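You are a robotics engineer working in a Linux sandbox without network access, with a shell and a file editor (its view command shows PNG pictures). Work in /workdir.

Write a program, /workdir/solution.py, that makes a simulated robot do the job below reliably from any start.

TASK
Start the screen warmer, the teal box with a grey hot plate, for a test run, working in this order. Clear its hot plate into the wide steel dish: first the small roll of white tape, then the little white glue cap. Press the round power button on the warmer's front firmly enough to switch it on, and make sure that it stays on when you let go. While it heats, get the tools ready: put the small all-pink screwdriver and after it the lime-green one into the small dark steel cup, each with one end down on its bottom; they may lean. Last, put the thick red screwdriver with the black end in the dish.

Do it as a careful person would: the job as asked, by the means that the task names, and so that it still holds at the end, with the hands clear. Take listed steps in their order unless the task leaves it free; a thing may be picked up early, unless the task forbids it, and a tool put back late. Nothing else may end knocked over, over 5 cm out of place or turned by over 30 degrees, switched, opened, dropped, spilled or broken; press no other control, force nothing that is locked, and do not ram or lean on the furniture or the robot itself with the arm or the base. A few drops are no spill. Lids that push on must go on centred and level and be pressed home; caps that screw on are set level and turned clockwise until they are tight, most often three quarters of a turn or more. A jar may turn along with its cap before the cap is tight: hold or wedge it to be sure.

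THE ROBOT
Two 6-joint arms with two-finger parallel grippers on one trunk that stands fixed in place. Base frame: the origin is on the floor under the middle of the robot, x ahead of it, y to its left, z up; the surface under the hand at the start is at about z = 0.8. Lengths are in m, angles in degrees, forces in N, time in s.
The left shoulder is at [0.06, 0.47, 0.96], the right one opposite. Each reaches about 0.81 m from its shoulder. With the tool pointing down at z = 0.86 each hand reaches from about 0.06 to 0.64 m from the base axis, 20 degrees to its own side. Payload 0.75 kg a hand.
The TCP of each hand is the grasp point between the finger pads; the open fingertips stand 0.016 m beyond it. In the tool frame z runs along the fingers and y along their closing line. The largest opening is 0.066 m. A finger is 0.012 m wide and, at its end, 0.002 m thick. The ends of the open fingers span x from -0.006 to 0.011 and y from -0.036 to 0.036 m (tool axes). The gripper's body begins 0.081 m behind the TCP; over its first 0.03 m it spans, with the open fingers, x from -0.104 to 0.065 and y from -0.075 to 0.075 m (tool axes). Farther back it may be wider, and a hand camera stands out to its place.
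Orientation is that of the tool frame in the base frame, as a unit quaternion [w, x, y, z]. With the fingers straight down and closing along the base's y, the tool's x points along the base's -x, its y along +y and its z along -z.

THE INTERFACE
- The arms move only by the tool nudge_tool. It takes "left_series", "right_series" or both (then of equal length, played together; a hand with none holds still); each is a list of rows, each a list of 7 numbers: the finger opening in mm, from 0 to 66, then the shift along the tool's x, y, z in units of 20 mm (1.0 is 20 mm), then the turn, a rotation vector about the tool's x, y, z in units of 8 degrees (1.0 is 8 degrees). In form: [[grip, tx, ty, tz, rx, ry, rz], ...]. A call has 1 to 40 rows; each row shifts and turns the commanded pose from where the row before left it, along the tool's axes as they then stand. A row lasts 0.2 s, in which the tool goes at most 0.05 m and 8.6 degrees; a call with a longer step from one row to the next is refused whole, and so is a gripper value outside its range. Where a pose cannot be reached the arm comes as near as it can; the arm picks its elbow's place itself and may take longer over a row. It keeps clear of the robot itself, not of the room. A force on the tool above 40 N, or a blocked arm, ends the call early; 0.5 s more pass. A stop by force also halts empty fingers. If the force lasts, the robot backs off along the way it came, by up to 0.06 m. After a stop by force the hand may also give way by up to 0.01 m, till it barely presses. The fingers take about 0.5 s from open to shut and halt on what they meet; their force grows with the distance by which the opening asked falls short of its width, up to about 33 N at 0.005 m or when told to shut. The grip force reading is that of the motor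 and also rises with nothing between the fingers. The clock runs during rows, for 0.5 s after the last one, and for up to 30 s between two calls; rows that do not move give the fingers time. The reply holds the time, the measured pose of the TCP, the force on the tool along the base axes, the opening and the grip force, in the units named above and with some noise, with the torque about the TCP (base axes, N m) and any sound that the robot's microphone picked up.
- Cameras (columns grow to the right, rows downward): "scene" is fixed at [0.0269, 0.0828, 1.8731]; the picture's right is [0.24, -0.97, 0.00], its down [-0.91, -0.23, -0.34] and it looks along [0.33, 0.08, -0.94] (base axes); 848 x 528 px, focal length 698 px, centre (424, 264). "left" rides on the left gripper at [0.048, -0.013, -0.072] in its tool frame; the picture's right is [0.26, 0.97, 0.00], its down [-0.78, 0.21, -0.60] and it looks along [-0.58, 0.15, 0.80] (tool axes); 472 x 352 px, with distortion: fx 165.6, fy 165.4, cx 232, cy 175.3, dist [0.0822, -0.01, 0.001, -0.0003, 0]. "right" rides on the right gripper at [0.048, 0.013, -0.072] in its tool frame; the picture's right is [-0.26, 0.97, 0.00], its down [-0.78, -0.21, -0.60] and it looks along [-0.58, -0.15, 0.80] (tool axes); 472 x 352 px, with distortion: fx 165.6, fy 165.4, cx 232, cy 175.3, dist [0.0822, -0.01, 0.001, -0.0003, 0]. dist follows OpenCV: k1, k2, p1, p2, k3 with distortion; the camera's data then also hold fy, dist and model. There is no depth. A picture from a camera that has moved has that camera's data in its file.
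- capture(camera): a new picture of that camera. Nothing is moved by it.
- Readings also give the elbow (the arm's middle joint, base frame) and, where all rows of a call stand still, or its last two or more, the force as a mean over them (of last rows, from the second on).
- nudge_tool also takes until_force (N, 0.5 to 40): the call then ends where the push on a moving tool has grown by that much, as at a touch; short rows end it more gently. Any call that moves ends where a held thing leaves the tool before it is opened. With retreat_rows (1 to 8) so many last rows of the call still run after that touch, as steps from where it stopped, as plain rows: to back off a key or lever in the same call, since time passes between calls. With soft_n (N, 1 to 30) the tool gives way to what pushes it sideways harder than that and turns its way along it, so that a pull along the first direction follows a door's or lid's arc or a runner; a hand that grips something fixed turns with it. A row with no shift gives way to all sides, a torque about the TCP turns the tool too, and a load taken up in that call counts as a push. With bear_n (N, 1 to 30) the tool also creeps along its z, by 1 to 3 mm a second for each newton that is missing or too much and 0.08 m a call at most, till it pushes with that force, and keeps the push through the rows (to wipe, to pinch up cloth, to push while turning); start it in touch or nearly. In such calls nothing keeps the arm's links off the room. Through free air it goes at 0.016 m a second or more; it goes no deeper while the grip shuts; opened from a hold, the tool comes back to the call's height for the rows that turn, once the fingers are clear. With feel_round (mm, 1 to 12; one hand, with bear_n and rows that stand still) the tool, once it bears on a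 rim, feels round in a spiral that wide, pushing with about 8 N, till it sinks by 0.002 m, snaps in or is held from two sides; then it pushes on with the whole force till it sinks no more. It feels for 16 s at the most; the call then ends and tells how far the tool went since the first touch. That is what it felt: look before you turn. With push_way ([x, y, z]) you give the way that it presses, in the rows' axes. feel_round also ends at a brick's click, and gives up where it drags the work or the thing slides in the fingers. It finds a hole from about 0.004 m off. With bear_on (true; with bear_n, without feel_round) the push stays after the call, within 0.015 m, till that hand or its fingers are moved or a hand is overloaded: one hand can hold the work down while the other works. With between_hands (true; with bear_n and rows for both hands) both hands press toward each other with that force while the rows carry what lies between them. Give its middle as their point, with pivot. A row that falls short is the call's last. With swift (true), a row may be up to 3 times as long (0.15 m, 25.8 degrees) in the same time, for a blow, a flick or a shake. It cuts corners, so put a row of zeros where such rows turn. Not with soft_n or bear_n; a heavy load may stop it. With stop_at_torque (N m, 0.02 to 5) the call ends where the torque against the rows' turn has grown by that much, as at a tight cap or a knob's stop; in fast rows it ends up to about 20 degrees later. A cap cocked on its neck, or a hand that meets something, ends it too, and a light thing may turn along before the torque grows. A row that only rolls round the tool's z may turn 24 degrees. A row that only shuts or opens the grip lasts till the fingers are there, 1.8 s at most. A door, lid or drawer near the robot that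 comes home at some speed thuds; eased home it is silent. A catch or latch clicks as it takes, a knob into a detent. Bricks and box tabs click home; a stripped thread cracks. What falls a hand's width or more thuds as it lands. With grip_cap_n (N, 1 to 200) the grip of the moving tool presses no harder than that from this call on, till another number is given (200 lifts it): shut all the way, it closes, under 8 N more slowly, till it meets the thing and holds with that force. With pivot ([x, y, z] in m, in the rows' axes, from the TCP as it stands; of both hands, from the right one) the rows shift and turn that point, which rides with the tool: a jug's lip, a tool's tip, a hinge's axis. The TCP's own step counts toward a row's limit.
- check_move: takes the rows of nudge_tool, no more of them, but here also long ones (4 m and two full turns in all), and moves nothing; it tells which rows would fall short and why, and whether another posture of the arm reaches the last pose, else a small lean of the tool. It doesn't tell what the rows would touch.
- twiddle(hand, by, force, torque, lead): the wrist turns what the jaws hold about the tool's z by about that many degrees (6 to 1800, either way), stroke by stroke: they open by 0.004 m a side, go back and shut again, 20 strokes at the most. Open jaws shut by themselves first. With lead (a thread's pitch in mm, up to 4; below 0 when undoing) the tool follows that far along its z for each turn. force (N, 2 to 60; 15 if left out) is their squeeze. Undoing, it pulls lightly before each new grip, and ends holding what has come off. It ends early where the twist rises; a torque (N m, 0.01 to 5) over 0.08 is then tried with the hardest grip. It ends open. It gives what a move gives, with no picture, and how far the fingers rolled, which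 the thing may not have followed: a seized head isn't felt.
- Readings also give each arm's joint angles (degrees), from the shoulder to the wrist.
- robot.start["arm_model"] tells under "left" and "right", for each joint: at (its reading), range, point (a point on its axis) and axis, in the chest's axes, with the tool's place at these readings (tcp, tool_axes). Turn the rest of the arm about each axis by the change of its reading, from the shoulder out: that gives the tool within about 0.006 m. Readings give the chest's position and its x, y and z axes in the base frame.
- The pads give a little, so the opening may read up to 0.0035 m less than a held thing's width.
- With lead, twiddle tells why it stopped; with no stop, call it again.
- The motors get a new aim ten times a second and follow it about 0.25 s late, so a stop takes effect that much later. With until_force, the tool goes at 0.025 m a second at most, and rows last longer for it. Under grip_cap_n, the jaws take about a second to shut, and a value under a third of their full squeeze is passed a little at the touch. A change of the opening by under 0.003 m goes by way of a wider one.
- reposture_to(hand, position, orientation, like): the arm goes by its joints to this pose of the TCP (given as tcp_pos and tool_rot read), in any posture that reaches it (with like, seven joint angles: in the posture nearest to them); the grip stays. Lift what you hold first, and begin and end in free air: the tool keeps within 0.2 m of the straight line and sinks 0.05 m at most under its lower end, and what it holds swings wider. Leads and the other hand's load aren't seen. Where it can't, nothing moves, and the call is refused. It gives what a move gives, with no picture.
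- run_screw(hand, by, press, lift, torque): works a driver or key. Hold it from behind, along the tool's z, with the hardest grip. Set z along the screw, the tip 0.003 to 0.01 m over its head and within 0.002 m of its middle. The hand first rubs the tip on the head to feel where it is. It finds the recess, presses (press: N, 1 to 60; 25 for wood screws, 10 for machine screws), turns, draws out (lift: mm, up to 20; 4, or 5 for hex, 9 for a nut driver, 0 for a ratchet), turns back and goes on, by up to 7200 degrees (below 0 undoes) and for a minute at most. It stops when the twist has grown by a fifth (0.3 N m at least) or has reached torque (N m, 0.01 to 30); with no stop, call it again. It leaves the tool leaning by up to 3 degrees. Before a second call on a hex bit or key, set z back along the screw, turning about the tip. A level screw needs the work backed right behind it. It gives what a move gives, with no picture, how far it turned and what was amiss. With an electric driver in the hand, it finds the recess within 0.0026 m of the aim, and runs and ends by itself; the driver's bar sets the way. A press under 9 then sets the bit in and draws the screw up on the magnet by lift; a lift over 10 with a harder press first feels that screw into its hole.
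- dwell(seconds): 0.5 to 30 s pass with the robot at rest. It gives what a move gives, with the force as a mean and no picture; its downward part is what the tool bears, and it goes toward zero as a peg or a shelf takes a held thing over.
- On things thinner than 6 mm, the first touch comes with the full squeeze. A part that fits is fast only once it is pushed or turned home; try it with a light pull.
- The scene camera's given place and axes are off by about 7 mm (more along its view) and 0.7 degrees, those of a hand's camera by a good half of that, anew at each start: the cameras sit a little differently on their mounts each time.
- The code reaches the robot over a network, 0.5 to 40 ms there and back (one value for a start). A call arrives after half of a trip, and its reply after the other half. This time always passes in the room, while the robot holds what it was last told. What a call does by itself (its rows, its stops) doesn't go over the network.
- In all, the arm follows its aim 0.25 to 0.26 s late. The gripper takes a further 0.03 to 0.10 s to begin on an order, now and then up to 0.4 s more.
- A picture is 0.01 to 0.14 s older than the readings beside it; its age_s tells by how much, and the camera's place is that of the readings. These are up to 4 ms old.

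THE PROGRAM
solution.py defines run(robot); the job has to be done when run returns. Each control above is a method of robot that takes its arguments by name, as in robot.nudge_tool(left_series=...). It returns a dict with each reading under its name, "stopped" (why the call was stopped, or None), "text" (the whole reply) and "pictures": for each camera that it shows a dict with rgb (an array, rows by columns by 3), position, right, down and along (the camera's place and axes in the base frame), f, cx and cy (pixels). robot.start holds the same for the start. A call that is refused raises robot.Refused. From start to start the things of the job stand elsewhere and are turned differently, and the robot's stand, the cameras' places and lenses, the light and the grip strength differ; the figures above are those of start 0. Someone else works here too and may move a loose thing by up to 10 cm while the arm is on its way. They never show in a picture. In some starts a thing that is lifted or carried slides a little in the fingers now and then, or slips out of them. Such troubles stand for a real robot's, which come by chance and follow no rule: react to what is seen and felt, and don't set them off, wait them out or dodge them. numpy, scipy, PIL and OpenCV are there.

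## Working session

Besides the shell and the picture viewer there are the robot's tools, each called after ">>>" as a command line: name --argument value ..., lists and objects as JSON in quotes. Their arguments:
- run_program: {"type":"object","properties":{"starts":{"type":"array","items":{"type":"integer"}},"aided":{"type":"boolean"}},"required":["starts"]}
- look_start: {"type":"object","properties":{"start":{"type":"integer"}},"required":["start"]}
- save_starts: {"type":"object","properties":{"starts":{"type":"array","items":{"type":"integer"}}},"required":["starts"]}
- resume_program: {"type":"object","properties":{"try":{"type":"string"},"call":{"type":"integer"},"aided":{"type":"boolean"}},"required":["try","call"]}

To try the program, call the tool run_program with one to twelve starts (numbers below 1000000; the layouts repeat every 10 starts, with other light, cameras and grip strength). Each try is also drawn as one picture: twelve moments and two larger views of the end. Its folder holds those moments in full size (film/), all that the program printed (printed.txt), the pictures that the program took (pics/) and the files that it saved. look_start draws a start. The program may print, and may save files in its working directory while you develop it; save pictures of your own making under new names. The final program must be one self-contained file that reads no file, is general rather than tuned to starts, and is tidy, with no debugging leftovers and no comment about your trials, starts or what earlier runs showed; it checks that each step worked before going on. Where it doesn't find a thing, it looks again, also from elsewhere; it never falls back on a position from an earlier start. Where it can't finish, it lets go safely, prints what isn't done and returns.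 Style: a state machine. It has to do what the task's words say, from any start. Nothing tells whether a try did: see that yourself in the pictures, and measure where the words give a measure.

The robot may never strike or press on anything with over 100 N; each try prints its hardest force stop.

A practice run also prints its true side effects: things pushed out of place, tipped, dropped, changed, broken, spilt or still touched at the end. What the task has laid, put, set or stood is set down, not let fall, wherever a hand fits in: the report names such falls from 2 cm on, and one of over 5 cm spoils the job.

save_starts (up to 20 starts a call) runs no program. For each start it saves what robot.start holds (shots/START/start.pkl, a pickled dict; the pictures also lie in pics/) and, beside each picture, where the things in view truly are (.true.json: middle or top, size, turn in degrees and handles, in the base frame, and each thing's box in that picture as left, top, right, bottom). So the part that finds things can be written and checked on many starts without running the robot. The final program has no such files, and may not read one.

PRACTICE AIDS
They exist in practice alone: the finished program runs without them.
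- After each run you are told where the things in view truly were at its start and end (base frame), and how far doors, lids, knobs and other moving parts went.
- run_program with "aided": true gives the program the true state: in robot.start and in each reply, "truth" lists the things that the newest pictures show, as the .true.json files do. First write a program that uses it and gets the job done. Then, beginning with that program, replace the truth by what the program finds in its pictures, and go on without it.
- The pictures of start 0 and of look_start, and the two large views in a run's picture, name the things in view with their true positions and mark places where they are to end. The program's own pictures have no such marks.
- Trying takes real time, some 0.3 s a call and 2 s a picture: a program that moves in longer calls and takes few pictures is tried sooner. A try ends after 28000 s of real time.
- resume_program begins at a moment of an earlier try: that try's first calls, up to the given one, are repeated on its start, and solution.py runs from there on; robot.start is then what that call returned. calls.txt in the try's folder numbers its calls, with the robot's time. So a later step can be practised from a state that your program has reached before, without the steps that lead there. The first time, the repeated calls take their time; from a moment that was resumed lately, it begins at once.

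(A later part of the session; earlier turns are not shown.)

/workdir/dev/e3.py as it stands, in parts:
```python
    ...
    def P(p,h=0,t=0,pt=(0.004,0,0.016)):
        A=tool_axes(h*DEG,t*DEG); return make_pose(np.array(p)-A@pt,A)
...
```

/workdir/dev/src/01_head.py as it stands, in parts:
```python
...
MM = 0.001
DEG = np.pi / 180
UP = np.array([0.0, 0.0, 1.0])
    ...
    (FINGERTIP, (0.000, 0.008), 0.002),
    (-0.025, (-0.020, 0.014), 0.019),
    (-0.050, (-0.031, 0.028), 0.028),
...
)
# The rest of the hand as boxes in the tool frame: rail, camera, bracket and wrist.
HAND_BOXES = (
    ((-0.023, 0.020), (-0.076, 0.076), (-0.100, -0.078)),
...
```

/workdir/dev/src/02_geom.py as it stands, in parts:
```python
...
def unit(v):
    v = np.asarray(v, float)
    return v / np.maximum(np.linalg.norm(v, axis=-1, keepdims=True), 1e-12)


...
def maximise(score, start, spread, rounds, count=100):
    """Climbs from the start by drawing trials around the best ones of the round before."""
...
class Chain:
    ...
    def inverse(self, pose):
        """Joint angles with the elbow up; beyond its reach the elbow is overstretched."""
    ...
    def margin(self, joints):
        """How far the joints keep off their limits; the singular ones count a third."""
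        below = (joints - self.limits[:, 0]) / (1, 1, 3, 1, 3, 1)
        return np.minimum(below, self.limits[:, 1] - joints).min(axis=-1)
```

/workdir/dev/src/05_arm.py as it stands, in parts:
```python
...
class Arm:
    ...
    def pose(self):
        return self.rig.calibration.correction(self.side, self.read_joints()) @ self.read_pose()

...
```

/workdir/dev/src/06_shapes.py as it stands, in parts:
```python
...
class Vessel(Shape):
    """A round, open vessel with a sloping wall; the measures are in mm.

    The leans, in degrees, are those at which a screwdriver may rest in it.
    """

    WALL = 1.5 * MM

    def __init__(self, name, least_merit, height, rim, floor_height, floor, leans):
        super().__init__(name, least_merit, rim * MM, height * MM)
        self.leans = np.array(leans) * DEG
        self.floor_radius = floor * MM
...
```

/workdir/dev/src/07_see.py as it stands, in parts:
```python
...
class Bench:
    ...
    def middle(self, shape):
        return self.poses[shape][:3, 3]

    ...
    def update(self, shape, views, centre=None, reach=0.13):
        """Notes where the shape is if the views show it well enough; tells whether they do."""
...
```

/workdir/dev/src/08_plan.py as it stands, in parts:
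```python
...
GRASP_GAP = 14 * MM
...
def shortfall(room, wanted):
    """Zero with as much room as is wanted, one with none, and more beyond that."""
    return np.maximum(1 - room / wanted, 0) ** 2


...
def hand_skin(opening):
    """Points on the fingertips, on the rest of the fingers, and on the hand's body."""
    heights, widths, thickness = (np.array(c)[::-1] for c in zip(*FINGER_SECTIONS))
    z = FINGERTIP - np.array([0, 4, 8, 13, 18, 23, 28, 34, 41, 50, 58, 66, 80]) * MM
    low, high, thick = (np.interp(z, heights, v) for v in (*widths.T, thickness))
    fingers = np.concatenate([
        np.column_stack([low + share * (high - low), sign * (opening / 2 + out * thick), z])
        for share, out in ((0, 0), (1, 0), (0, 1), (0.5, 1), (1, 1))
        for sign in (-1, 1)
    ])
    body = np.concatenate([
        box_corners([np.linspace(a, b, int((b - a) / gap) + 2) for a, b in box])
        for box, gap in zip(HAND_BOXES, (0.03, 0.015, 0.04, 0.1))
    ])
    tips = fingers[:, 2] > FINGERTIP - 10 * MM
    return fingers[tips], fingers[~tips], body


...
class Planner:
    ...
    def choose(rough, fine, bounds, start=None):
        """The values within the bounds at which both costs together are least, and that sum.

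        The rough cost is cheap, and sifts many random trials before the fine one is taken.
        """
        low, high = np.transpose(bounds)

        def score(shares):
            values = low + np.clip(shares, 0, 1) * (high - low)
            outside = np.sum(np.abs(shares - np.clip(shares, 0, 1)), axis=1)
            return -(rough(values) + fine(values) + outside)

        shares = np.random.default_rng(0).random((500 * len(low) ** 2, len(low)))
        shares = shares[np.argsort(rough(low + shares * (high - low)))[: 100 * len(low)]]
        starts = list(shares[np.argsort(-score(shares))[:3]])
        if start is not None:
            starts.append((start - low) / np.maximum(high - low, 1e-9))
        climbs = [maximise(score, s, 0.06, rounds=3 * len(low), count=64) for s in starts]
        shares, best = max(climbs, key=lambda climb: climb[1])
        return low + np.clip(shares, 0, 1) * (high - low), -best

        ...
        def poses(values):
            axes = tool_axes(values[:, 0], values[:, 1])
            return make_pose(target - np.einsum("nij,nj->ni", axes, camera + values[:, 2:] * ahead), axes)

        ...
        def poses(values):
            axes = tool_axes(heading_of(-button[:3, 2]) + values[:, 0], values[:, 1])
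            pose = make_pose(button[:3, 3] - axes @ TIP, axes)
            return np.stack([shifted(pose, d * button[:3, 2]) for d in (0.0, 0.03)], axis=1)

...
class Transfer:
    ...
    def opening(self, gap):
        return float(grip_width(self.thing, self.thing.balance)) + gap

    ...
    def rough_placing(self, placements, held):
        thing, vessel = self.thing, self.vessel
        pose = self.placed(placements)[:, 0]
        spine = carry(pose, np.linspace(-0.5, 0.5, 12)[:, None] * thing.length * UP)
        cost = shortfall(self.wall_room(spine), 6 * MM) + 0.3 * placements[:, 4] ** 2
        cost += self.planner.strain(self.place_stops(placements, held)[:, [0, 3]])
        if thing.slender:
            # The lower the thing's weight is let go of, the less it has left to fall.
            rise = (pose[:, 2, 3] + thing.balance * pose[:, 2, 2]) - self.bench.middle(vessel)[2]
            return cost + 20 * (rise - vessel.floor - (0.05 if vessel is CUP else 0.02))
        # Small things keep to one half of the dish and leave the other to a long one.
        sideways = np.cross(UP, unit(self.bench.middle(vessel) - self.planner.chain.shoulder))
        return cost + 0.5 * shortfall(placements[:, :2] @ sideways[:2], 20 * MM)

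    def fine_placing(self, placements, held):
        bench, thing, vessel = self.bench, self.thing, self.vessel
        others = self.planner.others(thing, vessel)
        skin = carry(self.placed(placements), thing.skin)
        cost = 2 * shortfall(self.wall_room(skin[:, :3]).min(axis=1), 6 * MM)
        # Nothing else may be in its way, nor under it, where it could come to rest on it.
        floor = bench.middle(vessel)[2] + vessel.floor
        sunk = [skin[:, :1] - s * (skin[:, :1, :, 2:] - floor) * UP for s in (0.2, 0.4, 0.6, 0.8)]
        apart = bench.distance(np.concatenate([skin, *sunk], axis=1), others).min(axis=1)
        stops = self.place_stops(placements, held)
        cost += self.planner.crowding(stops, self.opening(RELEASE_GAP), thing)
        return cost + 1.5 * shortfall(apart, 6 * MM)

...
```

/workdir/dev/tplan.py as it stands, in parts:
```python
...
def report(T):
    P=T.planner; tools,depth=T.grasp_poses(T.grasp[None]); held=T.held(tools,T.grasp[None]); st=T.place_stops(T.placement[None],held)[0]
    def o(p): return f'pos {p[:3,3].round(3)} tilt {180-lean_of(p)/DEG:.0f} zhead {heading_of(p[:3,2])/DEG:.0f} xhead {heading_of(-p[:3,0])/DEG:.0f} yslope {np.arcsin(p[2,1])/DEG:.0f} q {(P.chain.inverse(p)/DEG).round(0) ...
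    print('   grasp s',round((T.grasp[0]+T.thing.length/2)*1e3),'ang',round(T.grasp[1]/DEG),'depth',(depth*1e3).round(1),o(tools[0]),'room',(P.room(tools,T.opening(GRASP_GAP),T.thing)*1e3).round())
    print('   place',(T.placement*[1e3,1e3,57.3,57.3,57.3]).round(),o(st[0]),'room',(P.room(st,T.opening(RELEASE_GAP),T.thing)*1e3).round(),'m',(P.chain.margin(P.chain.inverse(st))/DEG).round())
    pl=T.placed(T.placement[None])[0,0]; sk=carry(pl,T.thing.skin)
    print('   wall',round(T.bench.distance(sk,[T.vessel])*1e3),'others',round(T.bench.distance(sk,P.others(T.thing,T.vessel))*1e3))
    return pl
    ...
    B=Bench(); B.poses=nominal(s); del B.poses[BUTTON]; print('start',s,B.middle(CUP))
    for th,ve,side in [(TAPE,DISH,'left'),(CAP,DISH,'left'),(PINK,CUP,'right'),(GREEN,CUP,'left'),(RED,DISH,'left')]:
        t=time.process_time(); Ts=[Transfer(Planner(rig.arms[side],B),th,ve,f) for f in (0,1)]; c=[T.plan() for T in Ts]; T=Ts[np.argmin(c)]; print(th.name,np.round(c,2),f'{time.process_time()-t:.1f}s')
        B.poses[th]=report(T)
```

View /workdir/view/a.png

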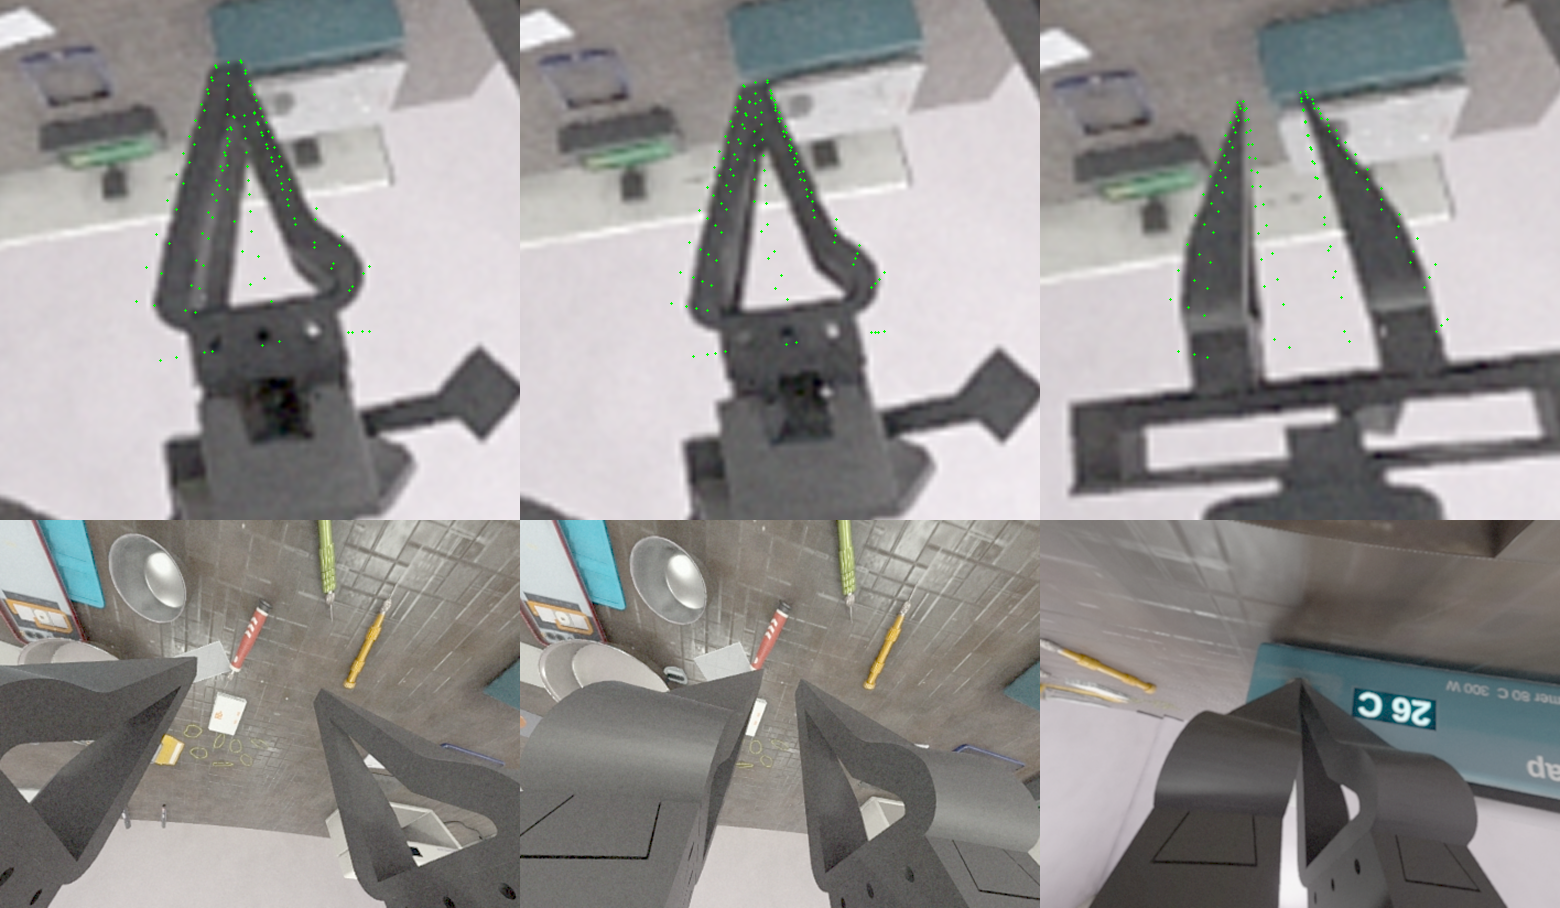

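```bash
cd /workdir; python3 - <<'E'
p='dev/src/01_head.py'; s=open(p).read()
old=s[s.index('    (-0.025, (-0.020'):s.index(')\n# The rest of the hand')]
s=s.replace(old,'''    (-0.025, (-0.019, 0.015), 0.018),
    (-0.046, (-0.028, 0.026), 0.024),
    (-0.078, (-0.025, 0.019), 0.024),
''')
open(p,'w').write(s)
p='dev/src/08_plan.py'; s=open(p).read()
s=s.replace("34, 41, 50, 58, 66, 80]","34, 41, 48, 55, 62, 72, 84]")
old=s[s.index("        starts = list(shares["):s.index("        return low + np.clip(shares, 0, 1) * (high - low), -best")]
s=s.replace(old,'''        starts = list(shares[np.argsort(-score(shares))[: len(low)]])
        if start is not None:
            starts.append((start - low) / np.maximum(high - low, 1e-9))
        for spread, rounds, kept in ((0.07, 1, 3), (0.03, 2, 1)):
            climbs = [maximise(score, s, spread, rounds * len(low), count=48) for s in starts]
            climbs.sort(key=lambda climb: -climb[1])
            starts = [shares for shares, _ in climbs[:kept]]
        shares, best = climbs[0]
''')
old=s[s.index("        if thing.slender:\n            # The lower"):s.index("    def fine_placing")]
s=s.replace(old,'''        dish = self.bench.middle(DISH)
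        if not thing.slender:
            # Small things keep to one half of the dish and leave the other to a long one.
            sideways = np.cross(UP, unit(dish - self.planner.chain.shoulder))
            return cost + 0.4 * shortfall(placements[:, :2] @ sideways[:2], 18 * MM)
        if vessel is CUP:
            # A lean to the front suits both arms, but must not bar the way to the dish.
            cost += 0.15 * (1 - np.cos(placements[:, 2]))
            cost += shortfall(np.linalg.norm((spine[:, -1] - dish)[:, :2], axis=1) - 0.12, 0.1)
        # The lower the thing's weight is let go of, the less it has left to fall.
        rise = (pose[:, 2, 3] + thing.balance * pose[:, 2, 2]) - self.bench.middle(vessel)[2]
        return cost + 20 * (rise - vessel.floor - (0.05 if vessel is CUP else 0.02))

''')
open(p,'w').write(s)
p='dev/tplan.py'; s=open(p).read()
s=s.replace("    for th,ve,side in [","    if s!=int(sys.argv[1]): B.poses.update(keep)\n    for th,ve,side in [").replace("(RED,DISH,'left')]:","(RED,DISH,'left')][0 if s==int(sys.argv[1]) else 2:]:").replace("        B.poses[th]=report(T)","        B.poses[th]=report(T)\n    keep={k:B.poses[k] for k in (TAPE,CAP)}")
s=s.replace("f'pos {p[:3,3].round(3)} tilt","f'tilt").replace(" q {(P.chain.inverse(p)/DEG).round(0)}","").replace(",'m',(P.chain.margin(P.chain.inverse(st))/DEG).round())",",'m',round((P.chain.margin(P.chain.inverse(st))/DEG).min()),end='')").replace("T.opening(GRASP_GAP),T.thing)*1e3).round())","T.opening(GRASP_GAP),T.thing)*1e3).round(),end='')").replace("f'{time.process_time()-t:.1f}s')","f'{time.process_time()-t:.1f}s',end='')")
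open(p,'w').write(s)
E
python3 dev/tplan.py 0 1 2 3 4 > /tmp/o1 & python3 dev/tplan.py 5 6 7 8 9 > /tmp/o2; wait; cat /tmp/o1 /tmp/o2 | sed 's/screwdriver//; s/  */ /g; s/\. / /g; s/\.\]/]/g'
```

```text
start 0 [0.31 0.096 0.826]
tape roll [1.26 1.78] 5.8s grasp s 9 ang 45 depth [6.1] tilt 45 zhead -95 xhead -95 yslope 0 m 27 room [9] place [ 3 -3 -42 0 0] tilt 45 zhead -42 xhead -42 yslope -0 m 7 room [ 4 13 28 48 12 21] m 7 wall 41 others 100
glue cap [0.6 1.66] 7.6s grasp s 12 ang 35 depth [6] tilt 35 zhead -109 xhead -109 yslope 0 m 26 room [14] place [-14 19 -50 0 0] tilt 35 zhead -50 xhead -50 yslope 0 m 9 room [ 6 12 29 51 15 21] m 8 wall 33 others 6
pink [0.33 0.33] 5.8s grasp s 79 ang 89 depth [6.5] tilt 0 zhead 79 xhead -97 yslope 0 m 21 room [8] place [-16 -1 1 33 6] tilt 56 zhead 8 xhead -179 yslope -3 m 16 room [ 9 28 55 88 25 37] m 14 wall 6 others 100
lime-green [0.5 0.5] 8.6s grasp s 73 ang 64 depth [7.1] tilt 23 zhead 38 xhead -144 yslope -1 m 16 room [9] place [-14 8 32 19 -2] tilt 46 zhead 29 xhead 30 yslope -1 m 25 room [ 9 12 19 37 25 44] m 25 wall 5 others 5
red [0.2 0.18] 9.3s grasp s 75 ang 63 depth [6.1] tilt 26 zhead -14 xhead -14 yslope -0 m 10 room [10] place [-50 18 123 109 -4] tilt 46 zhead -52 xhead -60 yslope 4 m 9 room [ 9 20 32 50 18 27] m 9 wall 6 others 12
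start 1 [0.426 0.064 0.826]
pink [0.47 0.46] 6.9s grasp s 79 ang 89 depth [6.5] tilt 0 zhead -96 xhead -97 yslope 0 m 21 room [8] place [ -5 -15 78 34 3] tilt 55 zhead 81 xhead -102 yslope -1 m 9 room [ 9 28 55 91 27 39] m 9 wall 6 others 91
lime-green [0.75 0.75] 8.7s grasp s 75 ang 61 depth [7.5] tilt 25 zhead 36 xhead -144 yslope -0 m 16 room [9] place [ 6 -15 50 17 -2] tilt 45 zhead 47 xhead 49 yslope -1 m 9 room [ 9 13 20 39 25 47] m 2 wall 6 others 5
red [0.76 0.76] 11.3s grasp s 99 ang 74 depth [4.4] tilt 19 zhead -48 xhead 169 yslope 11 m 11 room [8] place [ 16 51 118 115 -21] tilt 46 zhead -33 xhead 111 yslope -19 m 6 room [ 7 17 31 46 12 21] m 3 wall 6 others 15
start 2 [0.414 0.087 0.826]
pink [0.4 0.42] 7.5s grasp s 81 ang 78 depth [6.1] tilt 11 zhead -97 xhead 83 yslope -0 m 17 room [8] place [ -9 -13 55 34 -3] tilt 44 zhead 51 xhead 55 yslope -2 m 9 room [ 9 28 96 96 29 47] m 9 wall 6 others 77
lime-green [0.67 0.68] 9.4s grasp s 74 ang 58 depth [7.5] tilt 29 zhead 36 xhead -144 yslope 0 m 17 room [9] place [ 2 -15 23 11 -2] tilt 47 zhead 20 xhead 21 yslope -0 m 22 room [11 16 25 42 28 46] m 22 wall 5 others 5
red [0.79 0.59] 11.4s grasp s 103 ang 71 depth [5.2] tilt 19 zhead -31 xhead -12 yslope -6 m 11 room [7] place [-52 -7 140 114 20] tilt 47 zhead -66 xhead -32 yslope -18 m 9 room [ 9 16 26 46 15 13] m 9 wall 6 others 17
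start 3 [0.374 0.125 0.826]
pink [0.37 0.37] 7.4s grasp s 82 ang 87 depth [6.5] tilt 2 zhead -96 xhead 83 yslope -0 m 20 room [8] place [-14 -2 22 32 1] tilt 55 zhead 23 xhead 22 yslope 0 m 12 room [11 30 96 96 28 42] m 9 wall 6 others 61
lime-green [0.39 0.39] 10.0s grasp s 80 ang 58 depth [7.8] tilt 29 zhead 37 xhead -144 yslope -0 m 17 room [9] place [-11 -12 -7 22 8] tilt 36 zhead 4 xhead -2 yslope 3 m 16 room [ 9 14 17 38 24 46] m 16 wall 6 others 6
red [0.53 0.48] 11.2s grasp s 80 ang 77 depth [5.1] tilt 14 zhead -40 xhead -13 yslope -6 m 15 room [8] place [-40 31 105 114 -16] tilt 41 zhead -52 xhead -80 yslope 14 m 10 room [ 9 20 36 53 18 27] m 8 wall 9 others 11
start 4 [0.439 0.067 0.826]
pink [0.49 0.49] 8.7s grasp s 79 ang 89 depth [6.5] tilt 0 zhead -97 xhead -97 yslope -0 m 21 room [8] place [ -1 -16 86 34 0] tilt 55 zhead 86 xhead -94 yslope -0 m 12 room [ 9 28 55 91 27 39] m 12 wall 6 others 86
lime-green [0.93 0.94] 11.2s grasp s 75 ang 57 depth [7.3] tilt 30 zhead 38 xhead -145 yslope -1 m 17 room [9] place [ 7 -15 54 18 -5] tilt 39 zhead 47 xhead 50 yslope -1 m 9 room [10 13 20 39 24 46] m 3 wall 5 others 4
red [0.77 0.88] 12.9s grasp s 99 ang 74 depth [4.4] tilt 18 zhead -48 xhead 169 yslope 11 m 11 room [8] place [ 19 50 115 115 -21] tilt 46 zhead -36 xhead 108 yslope -19 m 8 room [ 7 17 31 42 12 12] m 8 wall 6 others 15
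start 5 [0.336 0.101 0.826]
tape roll [1.26 1.78] 5.6s grasp s 9 ang 45 depth [6.1] tilt 45 zhead -95 xhead -95 yslope 0 m 27 room [9] place [ 3 -3 -42 0 0] tilt 45 zhead -42 xhead -42 yslope -0 m 7 room [ 4 13 28 48 12 21] m 7 wall 41 others 100
glue cap [0.6 1.66] 7.4s grasp s 12 ang 35 depth [6] tilt 35 zhead -109 xhead -109 yslope 0 m 26 room [14] place [-14 19 -50 0 0] tilt 35 zhead -50 xhead -50 yslope 0 m 9 room [ 6 12 29 51 15 21] m 8 wall 33 others 6
pink [0.34 0.33] 6.0s grasp s 83 ang 89 depth [6.6] tilt 0 zhead -160 xhead -97 yslope -0 m 21 room [8] place [-16 1 -3 34 5] tilt 55 zhead 4 xhead 178 yslope -3 m 12 room [12 31 62 92 28 41] m 10 wall 6 others 100
lime-green [0.57 0.6 ] 8.8s grasp s 73 ang 52 depth [7.3] tilt 35 zhead 34 xhead -143 yslope 1 m 17 room [9] place [-11 -10 -35 10 7] tilt 41 zhead -26 xhead -29 yslope 1 m 9 room [11 17 26 44 31 50] m 9 wall 5 others 5
red [0.2 0.18] 9.5s grasp s 78 ang 65 depth [6.2] tilt 24 zhead -14 xhead -14 yslope 0 m 10 room [10] place [-50 19 120 110 -3] tilt 45 zhead -57 xhead -62 yslope 3 m 9 room [ 9 20 31 49 18 27] m 9 wall 6 others 14
start 6 [0.336 0.089 0.826]
pink [0.34 0.36] 6.0s grasp s 81 ang 86 depth [6.4] tilt 3 zhead -99 xhead 83 yslope 0 m 20 room [8] place [-16 -2 -4 33 10] tilt 54 zhead 8 xhead -3 yslope 5 m 17 room [ 9 28 96 96 24 38] m 14 wall 6 others 100
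lime-green [0.4 0.4] 8.7s grasp s 74 ang 54 depth [7.6] tilt 33 zhead 36 xhead -144 yslope -0 m 17 room [9] place [-13 9 25 20 -2] tilt 34 zhead 23 xhead 24 yslope -1 m 21 room [ 9 12 18 37 23 45] m 21 wall 6 others 6
red [0.2 0.18] 10.5s grasp s 75 ang 63 depth [6.1] tilt 26 zhead -14 xhead -14 yslope -0 m 10 room [10] place [-50 18 123 109 -4] tilt 46 zhead -52 xhead -60 yslope 4 m 9 room [ 9 20 32 50 18 27] m 9 wall 6 others 12
start 7 [0.439 0.065 0.826]
pink [0.5 0.49] 7.9s grasp s 79 ang 89 depth [6.5] tilt 0 zhead -103 xhead -97 yslope -0 m 21 room [8] place [ -3 -16 84 34 -1] tilt 55 zhead 83 xhead -96 yslope 1 m 10 room [ 9 28 55 90 26 39] m 10 wall 6 others 88
lime-green [0.86 0.87] 9.8s grasp s 74 ang 54 depth [7.5] tilt 33 zhead 35 xhead -144 yslope 1 m 17 room [9] place [ 5 -15 48 18 -1] tilt 35 zhead 46 xhead 47 yslope -0 m 9 room [10 14 21 38 24 45] m 4 wall 6 others 5
red [0.74 1.4 ] 11.0s grasp s 98 ang 76 depth [4.6] tilt 17 zhead -50 xhead 169 yslope 10 m 12 room [8] place [ 12 52 119 115 -18] tilt 43 zhead -35 xhead 114 yslope -16 m 8 room [ 7 17 28 34 16 7] m 7 wall 6 others 14
start 8 [0.383 0.126 0.826]
pink [0.37 0.33] 7.3s grasp s 80 ang 88 depth [6.5] tilt 1 zhead -99 xhead -97 yslope -0 m 21 room [8] place [-15 -5 15 34 7] tilt 55 zhead 24 xhead -164 yslope -4 m 14 room [ 9 28 55 91 25 39] m 10 wall 6 others 57
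lime-green [0.57 0.58] 10.4s grasp s 71 ang 56 depth [7] tilt 31 zhead 38 xhead -145 yslope -1 m 17 room [9] place [-15 5 46 17 5] tilt 39 zhead 52 xhead 50 yslope 1 m 23 room [ 9 13 20 37 24 46] m 20 wall 5 others 5
red [1.57 0.64] 12.0s grasp s 80 ang 84 depth [5.9] tilt 7 zhead -62 xhead -13 yslope -5 m 19 room [8] place [-37 40 100 115 -23] tilt 38 zhead -41 xhead -82 yslope 21 m 10 room [ 7 19 35 54 16 26] m 8 wall 6 others 8
start 9 [0.354 0.124 0.826]
pink [0.38 0.35] 7.9s grasp s 79 ang 89 depth [6.5] tilt 0 zhead -103 xhead -97 yslope -0 m 21 room [8] place [-15 4 -2 33 11] tilt 57 zhead 11 xhead 179 yslope -6 m 9 room [ 9 28 55 86 25 37] m 9 wall 6 others 100
lime-green [0.41 0.41] 11.1s grasp s 76 ang 64 depth [7.3] tilt 23 zhead 34 xhead -144 yslope 1 m 15 room [9] place [-15 -6 -32 23 7] tilt 42 zhead -23 xhead -28 yslope 3 m 9 room [ 9 13 17 37 23 46] m 9 wall 6 others 6
red [0.32 0.19] 12.0s grasp s 77 ang 67 depth [6.3] tilt 22 zhead -14 xhead -14 yslope -0 m 12 room [9] place [-47 25 117 111 -8] tilt 44 zhead -52 xhead -67 yslope 7 m 10 room [ 9 20 34 51 18 27] m 9 wall 6 others 11
```

```bash
cd /workdir && ls dev dev/src && cat dev/build.sh && cat dev/rec.py && cat dev/src/01_head.py dev/src/02_geom.py
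```

```text
dev:
base.py
build.sh
e1.py
e2.py
e3.py
evalcal.py
lib.py
meas.py
mont.py
pt.py
rec.py
sfm.pkl
sfm.py
sfm1.py
sfm2.pkl
sfm2.py
sfm3.py
sfm4.py
src
tab.py
tplan.py

dev/src:
01_head.py
02_geom.py
03_view.py
04_calib.py
05_arm.py
06_shapes.py
07_see.py
08_plan.py
#!/bin/bash
# usage: build.sh final | build.sh dev [experiment.py]
cd /workdir
if [ "$1" = final ]; then cat dev/src/*.py > solution.py
else cat dev/src/*.py $2 dev/rec.py > solution.py; fi
python3 -m py_compile solution.py && wc -l solution.py


# ---- development only
import pickle as _pickle, time as _time, traceback as _tb, builtins as _bi
_DBG=open('dbg.txt','w'); _STASH=[]; _CLOCK=[0,0]
def dbg(*a):
    with np.printoptions(suppress=True,precision=4,linewidth=220): _bi.print(f'[{_CLOCK[0]} {_CLOCK[1]:.0f}s]',*a,file=_DBG,flush=True)
class _Rec:
    def __init__(s,r): s.r=r; s.start=r.start; s.Refused=r.Refused; s.calls=[]
    def __getattr__(s,n):
        def f(**k):
            out=getattr(s.r,n)(**k); _CLOCK[0]+=1; _CLOCK[1]=out.get('clock',_CLOCK[1])
            s.calls.append((n,k,{a:b for a,b in out.items() if a!='pictures'}))
            if out['stopped']: dbg('STOPPED',n,out['stopped'])
            extra=[l for l in out['text'].split('\n') if 'sound' in l or 'heard' in l or 'micro' in l]
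            if extra: dbg('SOUND',extra)
            return out
        return f
_VIEWS=[]
_look=Rig.look
def _look2(self,camera,*a,**k):
    v=_look(self,camera,*a,**k)
    _VIEWS.append(dict(call=_CLOCK[0],cam=camera,view=v,readings={a:b for a,b in self.readings.items() if a not in('pictures','text','arm_model')},cal=self.calibration.values.copy()))
    v.index=len(_VIEWS)-1
    return v
Rig.look=_look2
_run=run
def run(robot):
    r=_Rec(robot); t=_time.process_time()
    try: _run(r)
    except BaseException:
        dbg(_tb.format_exc()); raise
    finally:
        dbg('cpu',_time.process_time()-t)
        vs=[]
        for x in _VIEWS:
            d={k:v for k,v in x['view'].__dict__.items() if k in('camera','rgb','read_pose','pose','focal','centre','distortion','joints','index')}
            d['clear']=np.packbits(x['view'].clear>0.5); vs.append(dict(x,view=d))
        _pickle.dump(dict(start={k:v for k,v in robot.start.items() if k!='pictures'},calls=r.calls,views=vs,stash=_STASH),open('log.pkl','wb'))
"""Starts the screen warmer for a test run and gets the tools ready.

The robot first calibrates its arms and cameras from pictures of the bench. A state
machine then takes the steps in their order: each step looks for what it needs, plans
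the reach, acts, and checks the outcome in new pictures before the next one begins.

Lengths are in m and angles in radians, unless a name or a comment says otherwise.
Poses are 4 x 4 matrices in the base frame.
"""

import collections
import copy
import enum
import functools
import itertools
from dataclasses import dataclass

import cv2
import numpy as np
from scipy import ndimage, sparse
from scipy.sparse.csgraph import connected_components
from scipy.spatial.distance import cdist
from scipy.spatial.transform import Rotation

MM = 0.001
DEG = np.pi / 180
UP = np.array([0.0, 0.0, 1.0])
SIDES = ("left", "right")

NOMINAL_TABLE_Z = 0.8
FINGERTIP = 0.016
FULL_OPENING = 0.066
# A finger's cross-sections: tool z, extent along tool x, thickness outward from the pad.
FINGER_SECTIONS = (
    (FINGERTIP, (0.000, 0.008), 0.002),
    (-0.025, (-0.019, 0.015), 0.018),
    (-0.046, (-0.028, 0.026), 0.024),
    (-0.078, (-0.025, 0.019), 0.024),
)
# The rest of the hand as boxes in the tool frame: rail, camera, bracket and wrist.
HAND_BOXES = (
    ((-0.023, 0.020), (-0.076, 0.076), (-0.100, -0.078)),
    ((0.045, 0.066), (-0.028, 0.028), (-0.095, -0.072)),
    ((-0.115, -0.070), (-0.025, 0.025), (-0.135, -0.095)),
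    ((-0.040, 0.040), (-0.040, 0.040), (-0.220, -0.100)),
)


class Setback(Exception):
    """A step did not work out this time; it may be tried again."""


# ---------------------------------------------------------------------------- geometry


def unit(v):
    v = np.asarray(v, float)
    return v / np.maximum(np.linalg.norm(v, axis=-1, keepdims=True), 1e-12)


def level(heading):
    """The horizontal unit vector with this heading."""
    heading = np.asarray(heading, float)
    return np.stack([np.cos(heading), np.sin(heading), np.zeros_like(heading)], axis=-1)


def heading_of(v):
    return np.arctan2(v[..., 1], v[..., 0])


def wrapped(angle):
    return (angle + np.pi) % (2 * np.pi) - np.pi


def rotation(vector):
    vector = np.asarray(vector, float)
    matrix = Rotation.from_rotvec(vector.reshape(-1, 3)).as_matrix()
    return matrix.reshape(vector.shape[:-1] + (3, 3))


def rotation_vector(matrix):
    return Rotation.from_matrix(matrix).as_rotvec()


def make_pose(position, axes):
    position, axes = np.asarray(position, float), np.asarray(axes, float)
    pose = np.zeros(np.broadcast_shapes(position.shape[:-1], axes.shape[:-2]) + (4, 4))
    pose[..., :3, :3] = axes
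    pose[..., :3, 3] = position
    pose[..., 3, 3] = 1
    return pose


def shifted(pose, shift):
    return make_pose(pose[..., :3, 3] + shift, pose[..., :3, :3])


def nudged(pose, change):
    """The pose after a shift and a turn about its own origin, both in base axes."""
    axes = rotation(change[..., 3:]) @ pose[..., :3, :3]
    return make_pose(pose[..., :3, 3] + change[..., :3], axes)


def difference(pose, origin):
    """The change that nudged() needs to get from origin to pose."""
    turn = rotation_vector(pose[:3, :3] @ origin[:3, :3].T)
    return np.r_[pose[:3, 3] - origin[:3, 3], turn]


def carry(pose, points):
    """Points given in a pose's own frame, in the frame that the pose is given in."""
    return points @ np.swapaxes(pose[..., :3, :3], -1, -2) + pose[..., None, :3, 3]


def tool_axes(heading, tilt):
    """Fingers that close horizontally and lean from straight down toward the heading.

    The hand camera sits on the side away from the heading and looks toward it.
    """
    heading, tilt = np.broadcast_arrays(heading, tilt)
    z = level(heading) * np.sin(tilt)[..., None] - UP * np.cos(tilt)[..., None]
    y = level(heading + np.pi / 2)
    return np.stack([np.cross(y, z), y, z], axis=-1)


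def axis_axes(heading, lean):
    """Axes whose z leans from straight up toward the heading; their y is horizontal."""
    return tool_axes(heading, np.pi - np.asarray(lean, float))


def lean_of(pose):
    return np.arccos(np.clip(pose[..., 2, 2], -1, 1))


def grid(*values):
    """Every combination of the values, as one array for each argument."""
    return [a.ravel() for a in np.meshgrid(*values, indexing="ij")]


def span(half_width, step):
    count = int(round(half_width / step))
    return np.arange(-count, count + 1) * step


def maximise(score, start, spread, rounds, count=100):
    """Climbs from the start by drawing trials around the best ones of the round before."""
    random = np.random.default_rng(0)
    best = mean = np.asarray(start, float)
    covariance = np.diag(np.broadcast_to(spread, best.shape) ** 2.0)
    for _ in range(rounds):
        trials = np.vstack([best, random.multivariate_normal(mean, covariance, count)])
        scores = score(trials)
        elite = trials[np.argsort(-scores)[: count // 8]]
        steps = elite - mean
        covariance = 0.3 * covariance + 0.7 * steps.T @ steps / len(steps)
        best, mean = elite[0], elite.mean(axis=0)
    return best, scores.max()


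class Chain:
    """Kinematics of one arm: waist, shoulder, elbow and a spherical wrist."""

    def __init__(self, model, chest):
        self.used = [i for i, (low, high) in enumerate(model["range"]) if high > low]
        self.limits = np.take(model["range"], self.used, axis=0) * DEG
        self.axes = unit(np.take(model["axis"], self.used, axis=0)) @ chest[:3, :3].T
        self.points = carry(chest, np.take(model["point"], self.used, axis=0))
        axes = Rotation.from_matrix(np.transpose(model["tool_axes"])).as_matrix()
        self.tool = chest @ make_pose(model["tcp"], axes)
        self.tool, self.axes, self.points = self.frames(-self.angles(model["at"]))
        self.shoulder = self.points[1]
        self.ahead = np.cross(self.axes[1], UP)
        links = np.diff(self.points[[1, 2, 4]], axis=0)
        self.link_lengths = np.linalg.norm(links, axis=1)
        self.link_pitches = np.arctan2(links @ self.ahead, links[:, 2])
        # The stretched elbow and the straight wrist count as limits too.
        self.limits[[2, 4], 0] = self.link_pitches[0] - self.link_pitches[1], 0

    def angles(self, reading):
        return np.take(reading, self.used) * DEG

    def frames(self, joints):
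        """The tool's pose, and each joint's axis and a point on it."""
        link = np.broadcast_to(np.eye(4), joints.shape[:-1] + (4, 4))
        axes, points = [], []
        for i, (axis, point) in enumerate(zip(self.axes, self.points)):
            axes.append(link[..., :3, :3] @ axis)
            points.append(link[..., :3, :3] @ point + link[..., :3, 3])
            turn = rotation(joints[..., i, None] * axis)
            link = link @ make_pose(point - turn @ point, turn)
        return link @ self.tool, np.stack(axes, axis=-2), np.stack(points, axis=-2)

    def forward(self, joints):
        return self.frames(joints)[0]

    def inverse(self, pose):
        """Joint angles with the elbow up; beyond its reach the elbow is overstretched."""
        motion = pose @ np.linalg.inv(self.tool)
        reach = motion[..., :3, :3] @ self.points[4] + motion[..., :3, 3] - self.shoulder
        a, b = self.link_lengths
        cosine = (np.sum(reach**2, axis=-1) - a * a - b * b) / (2 * a * b)
        bend = np.arccos(np.clip(cosine, -1, 1))
        pitch = np.arctan2(np.linalg.norm(reach[..., :2], axis=-1), reach[..., 2])
        arm = [
            wrapped(heading_of(reach) - heading_of(self.ahead)) * self.axes[0, 2],
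            pitch - np.arctan2(b * np.sin(bend), a + b * np.cos(bend)) - self.link_pitches[0],
            bend + self.limits[2, 0] - 2 * np.maximum(cosine - 1, 0),
        ]
        turned = np.eye(3)
        for angle, axis in zip(arm, self.axes):
            turned = turned @ rotation(angle[..., None] * axis)
        basis = np.column_stack([*self.axes[3:5], np.cross(*self.axes[3:5])])
        m = basis.T @ np.swapaxes(turned, -1, -2) @ motion[..., :3, :3] @ basis
        hand = [
            np.arctan2(m[..., 1, 0], -m[..., 2, 0]),
            np.arccos(np.clip(m[..., 0, 0], -1, 1)),
            np.arctan2(m[..., 0, 1], m[..., 0, 2]) * np.sign(self.axes[3] @ self.axes[5]),
        ]
        return np.stack(arm + hand, axis=-1)

    def margin(self, joints):
        """How far the joints keep off their limits; the singular ones count a third."""
        below = (joints - self.limits[:, 0]) / (1, 1, 3, 1, 3, 1)
        return np.minimum(below, self.limits[:, 1] - joints).min(axis=-1)
```

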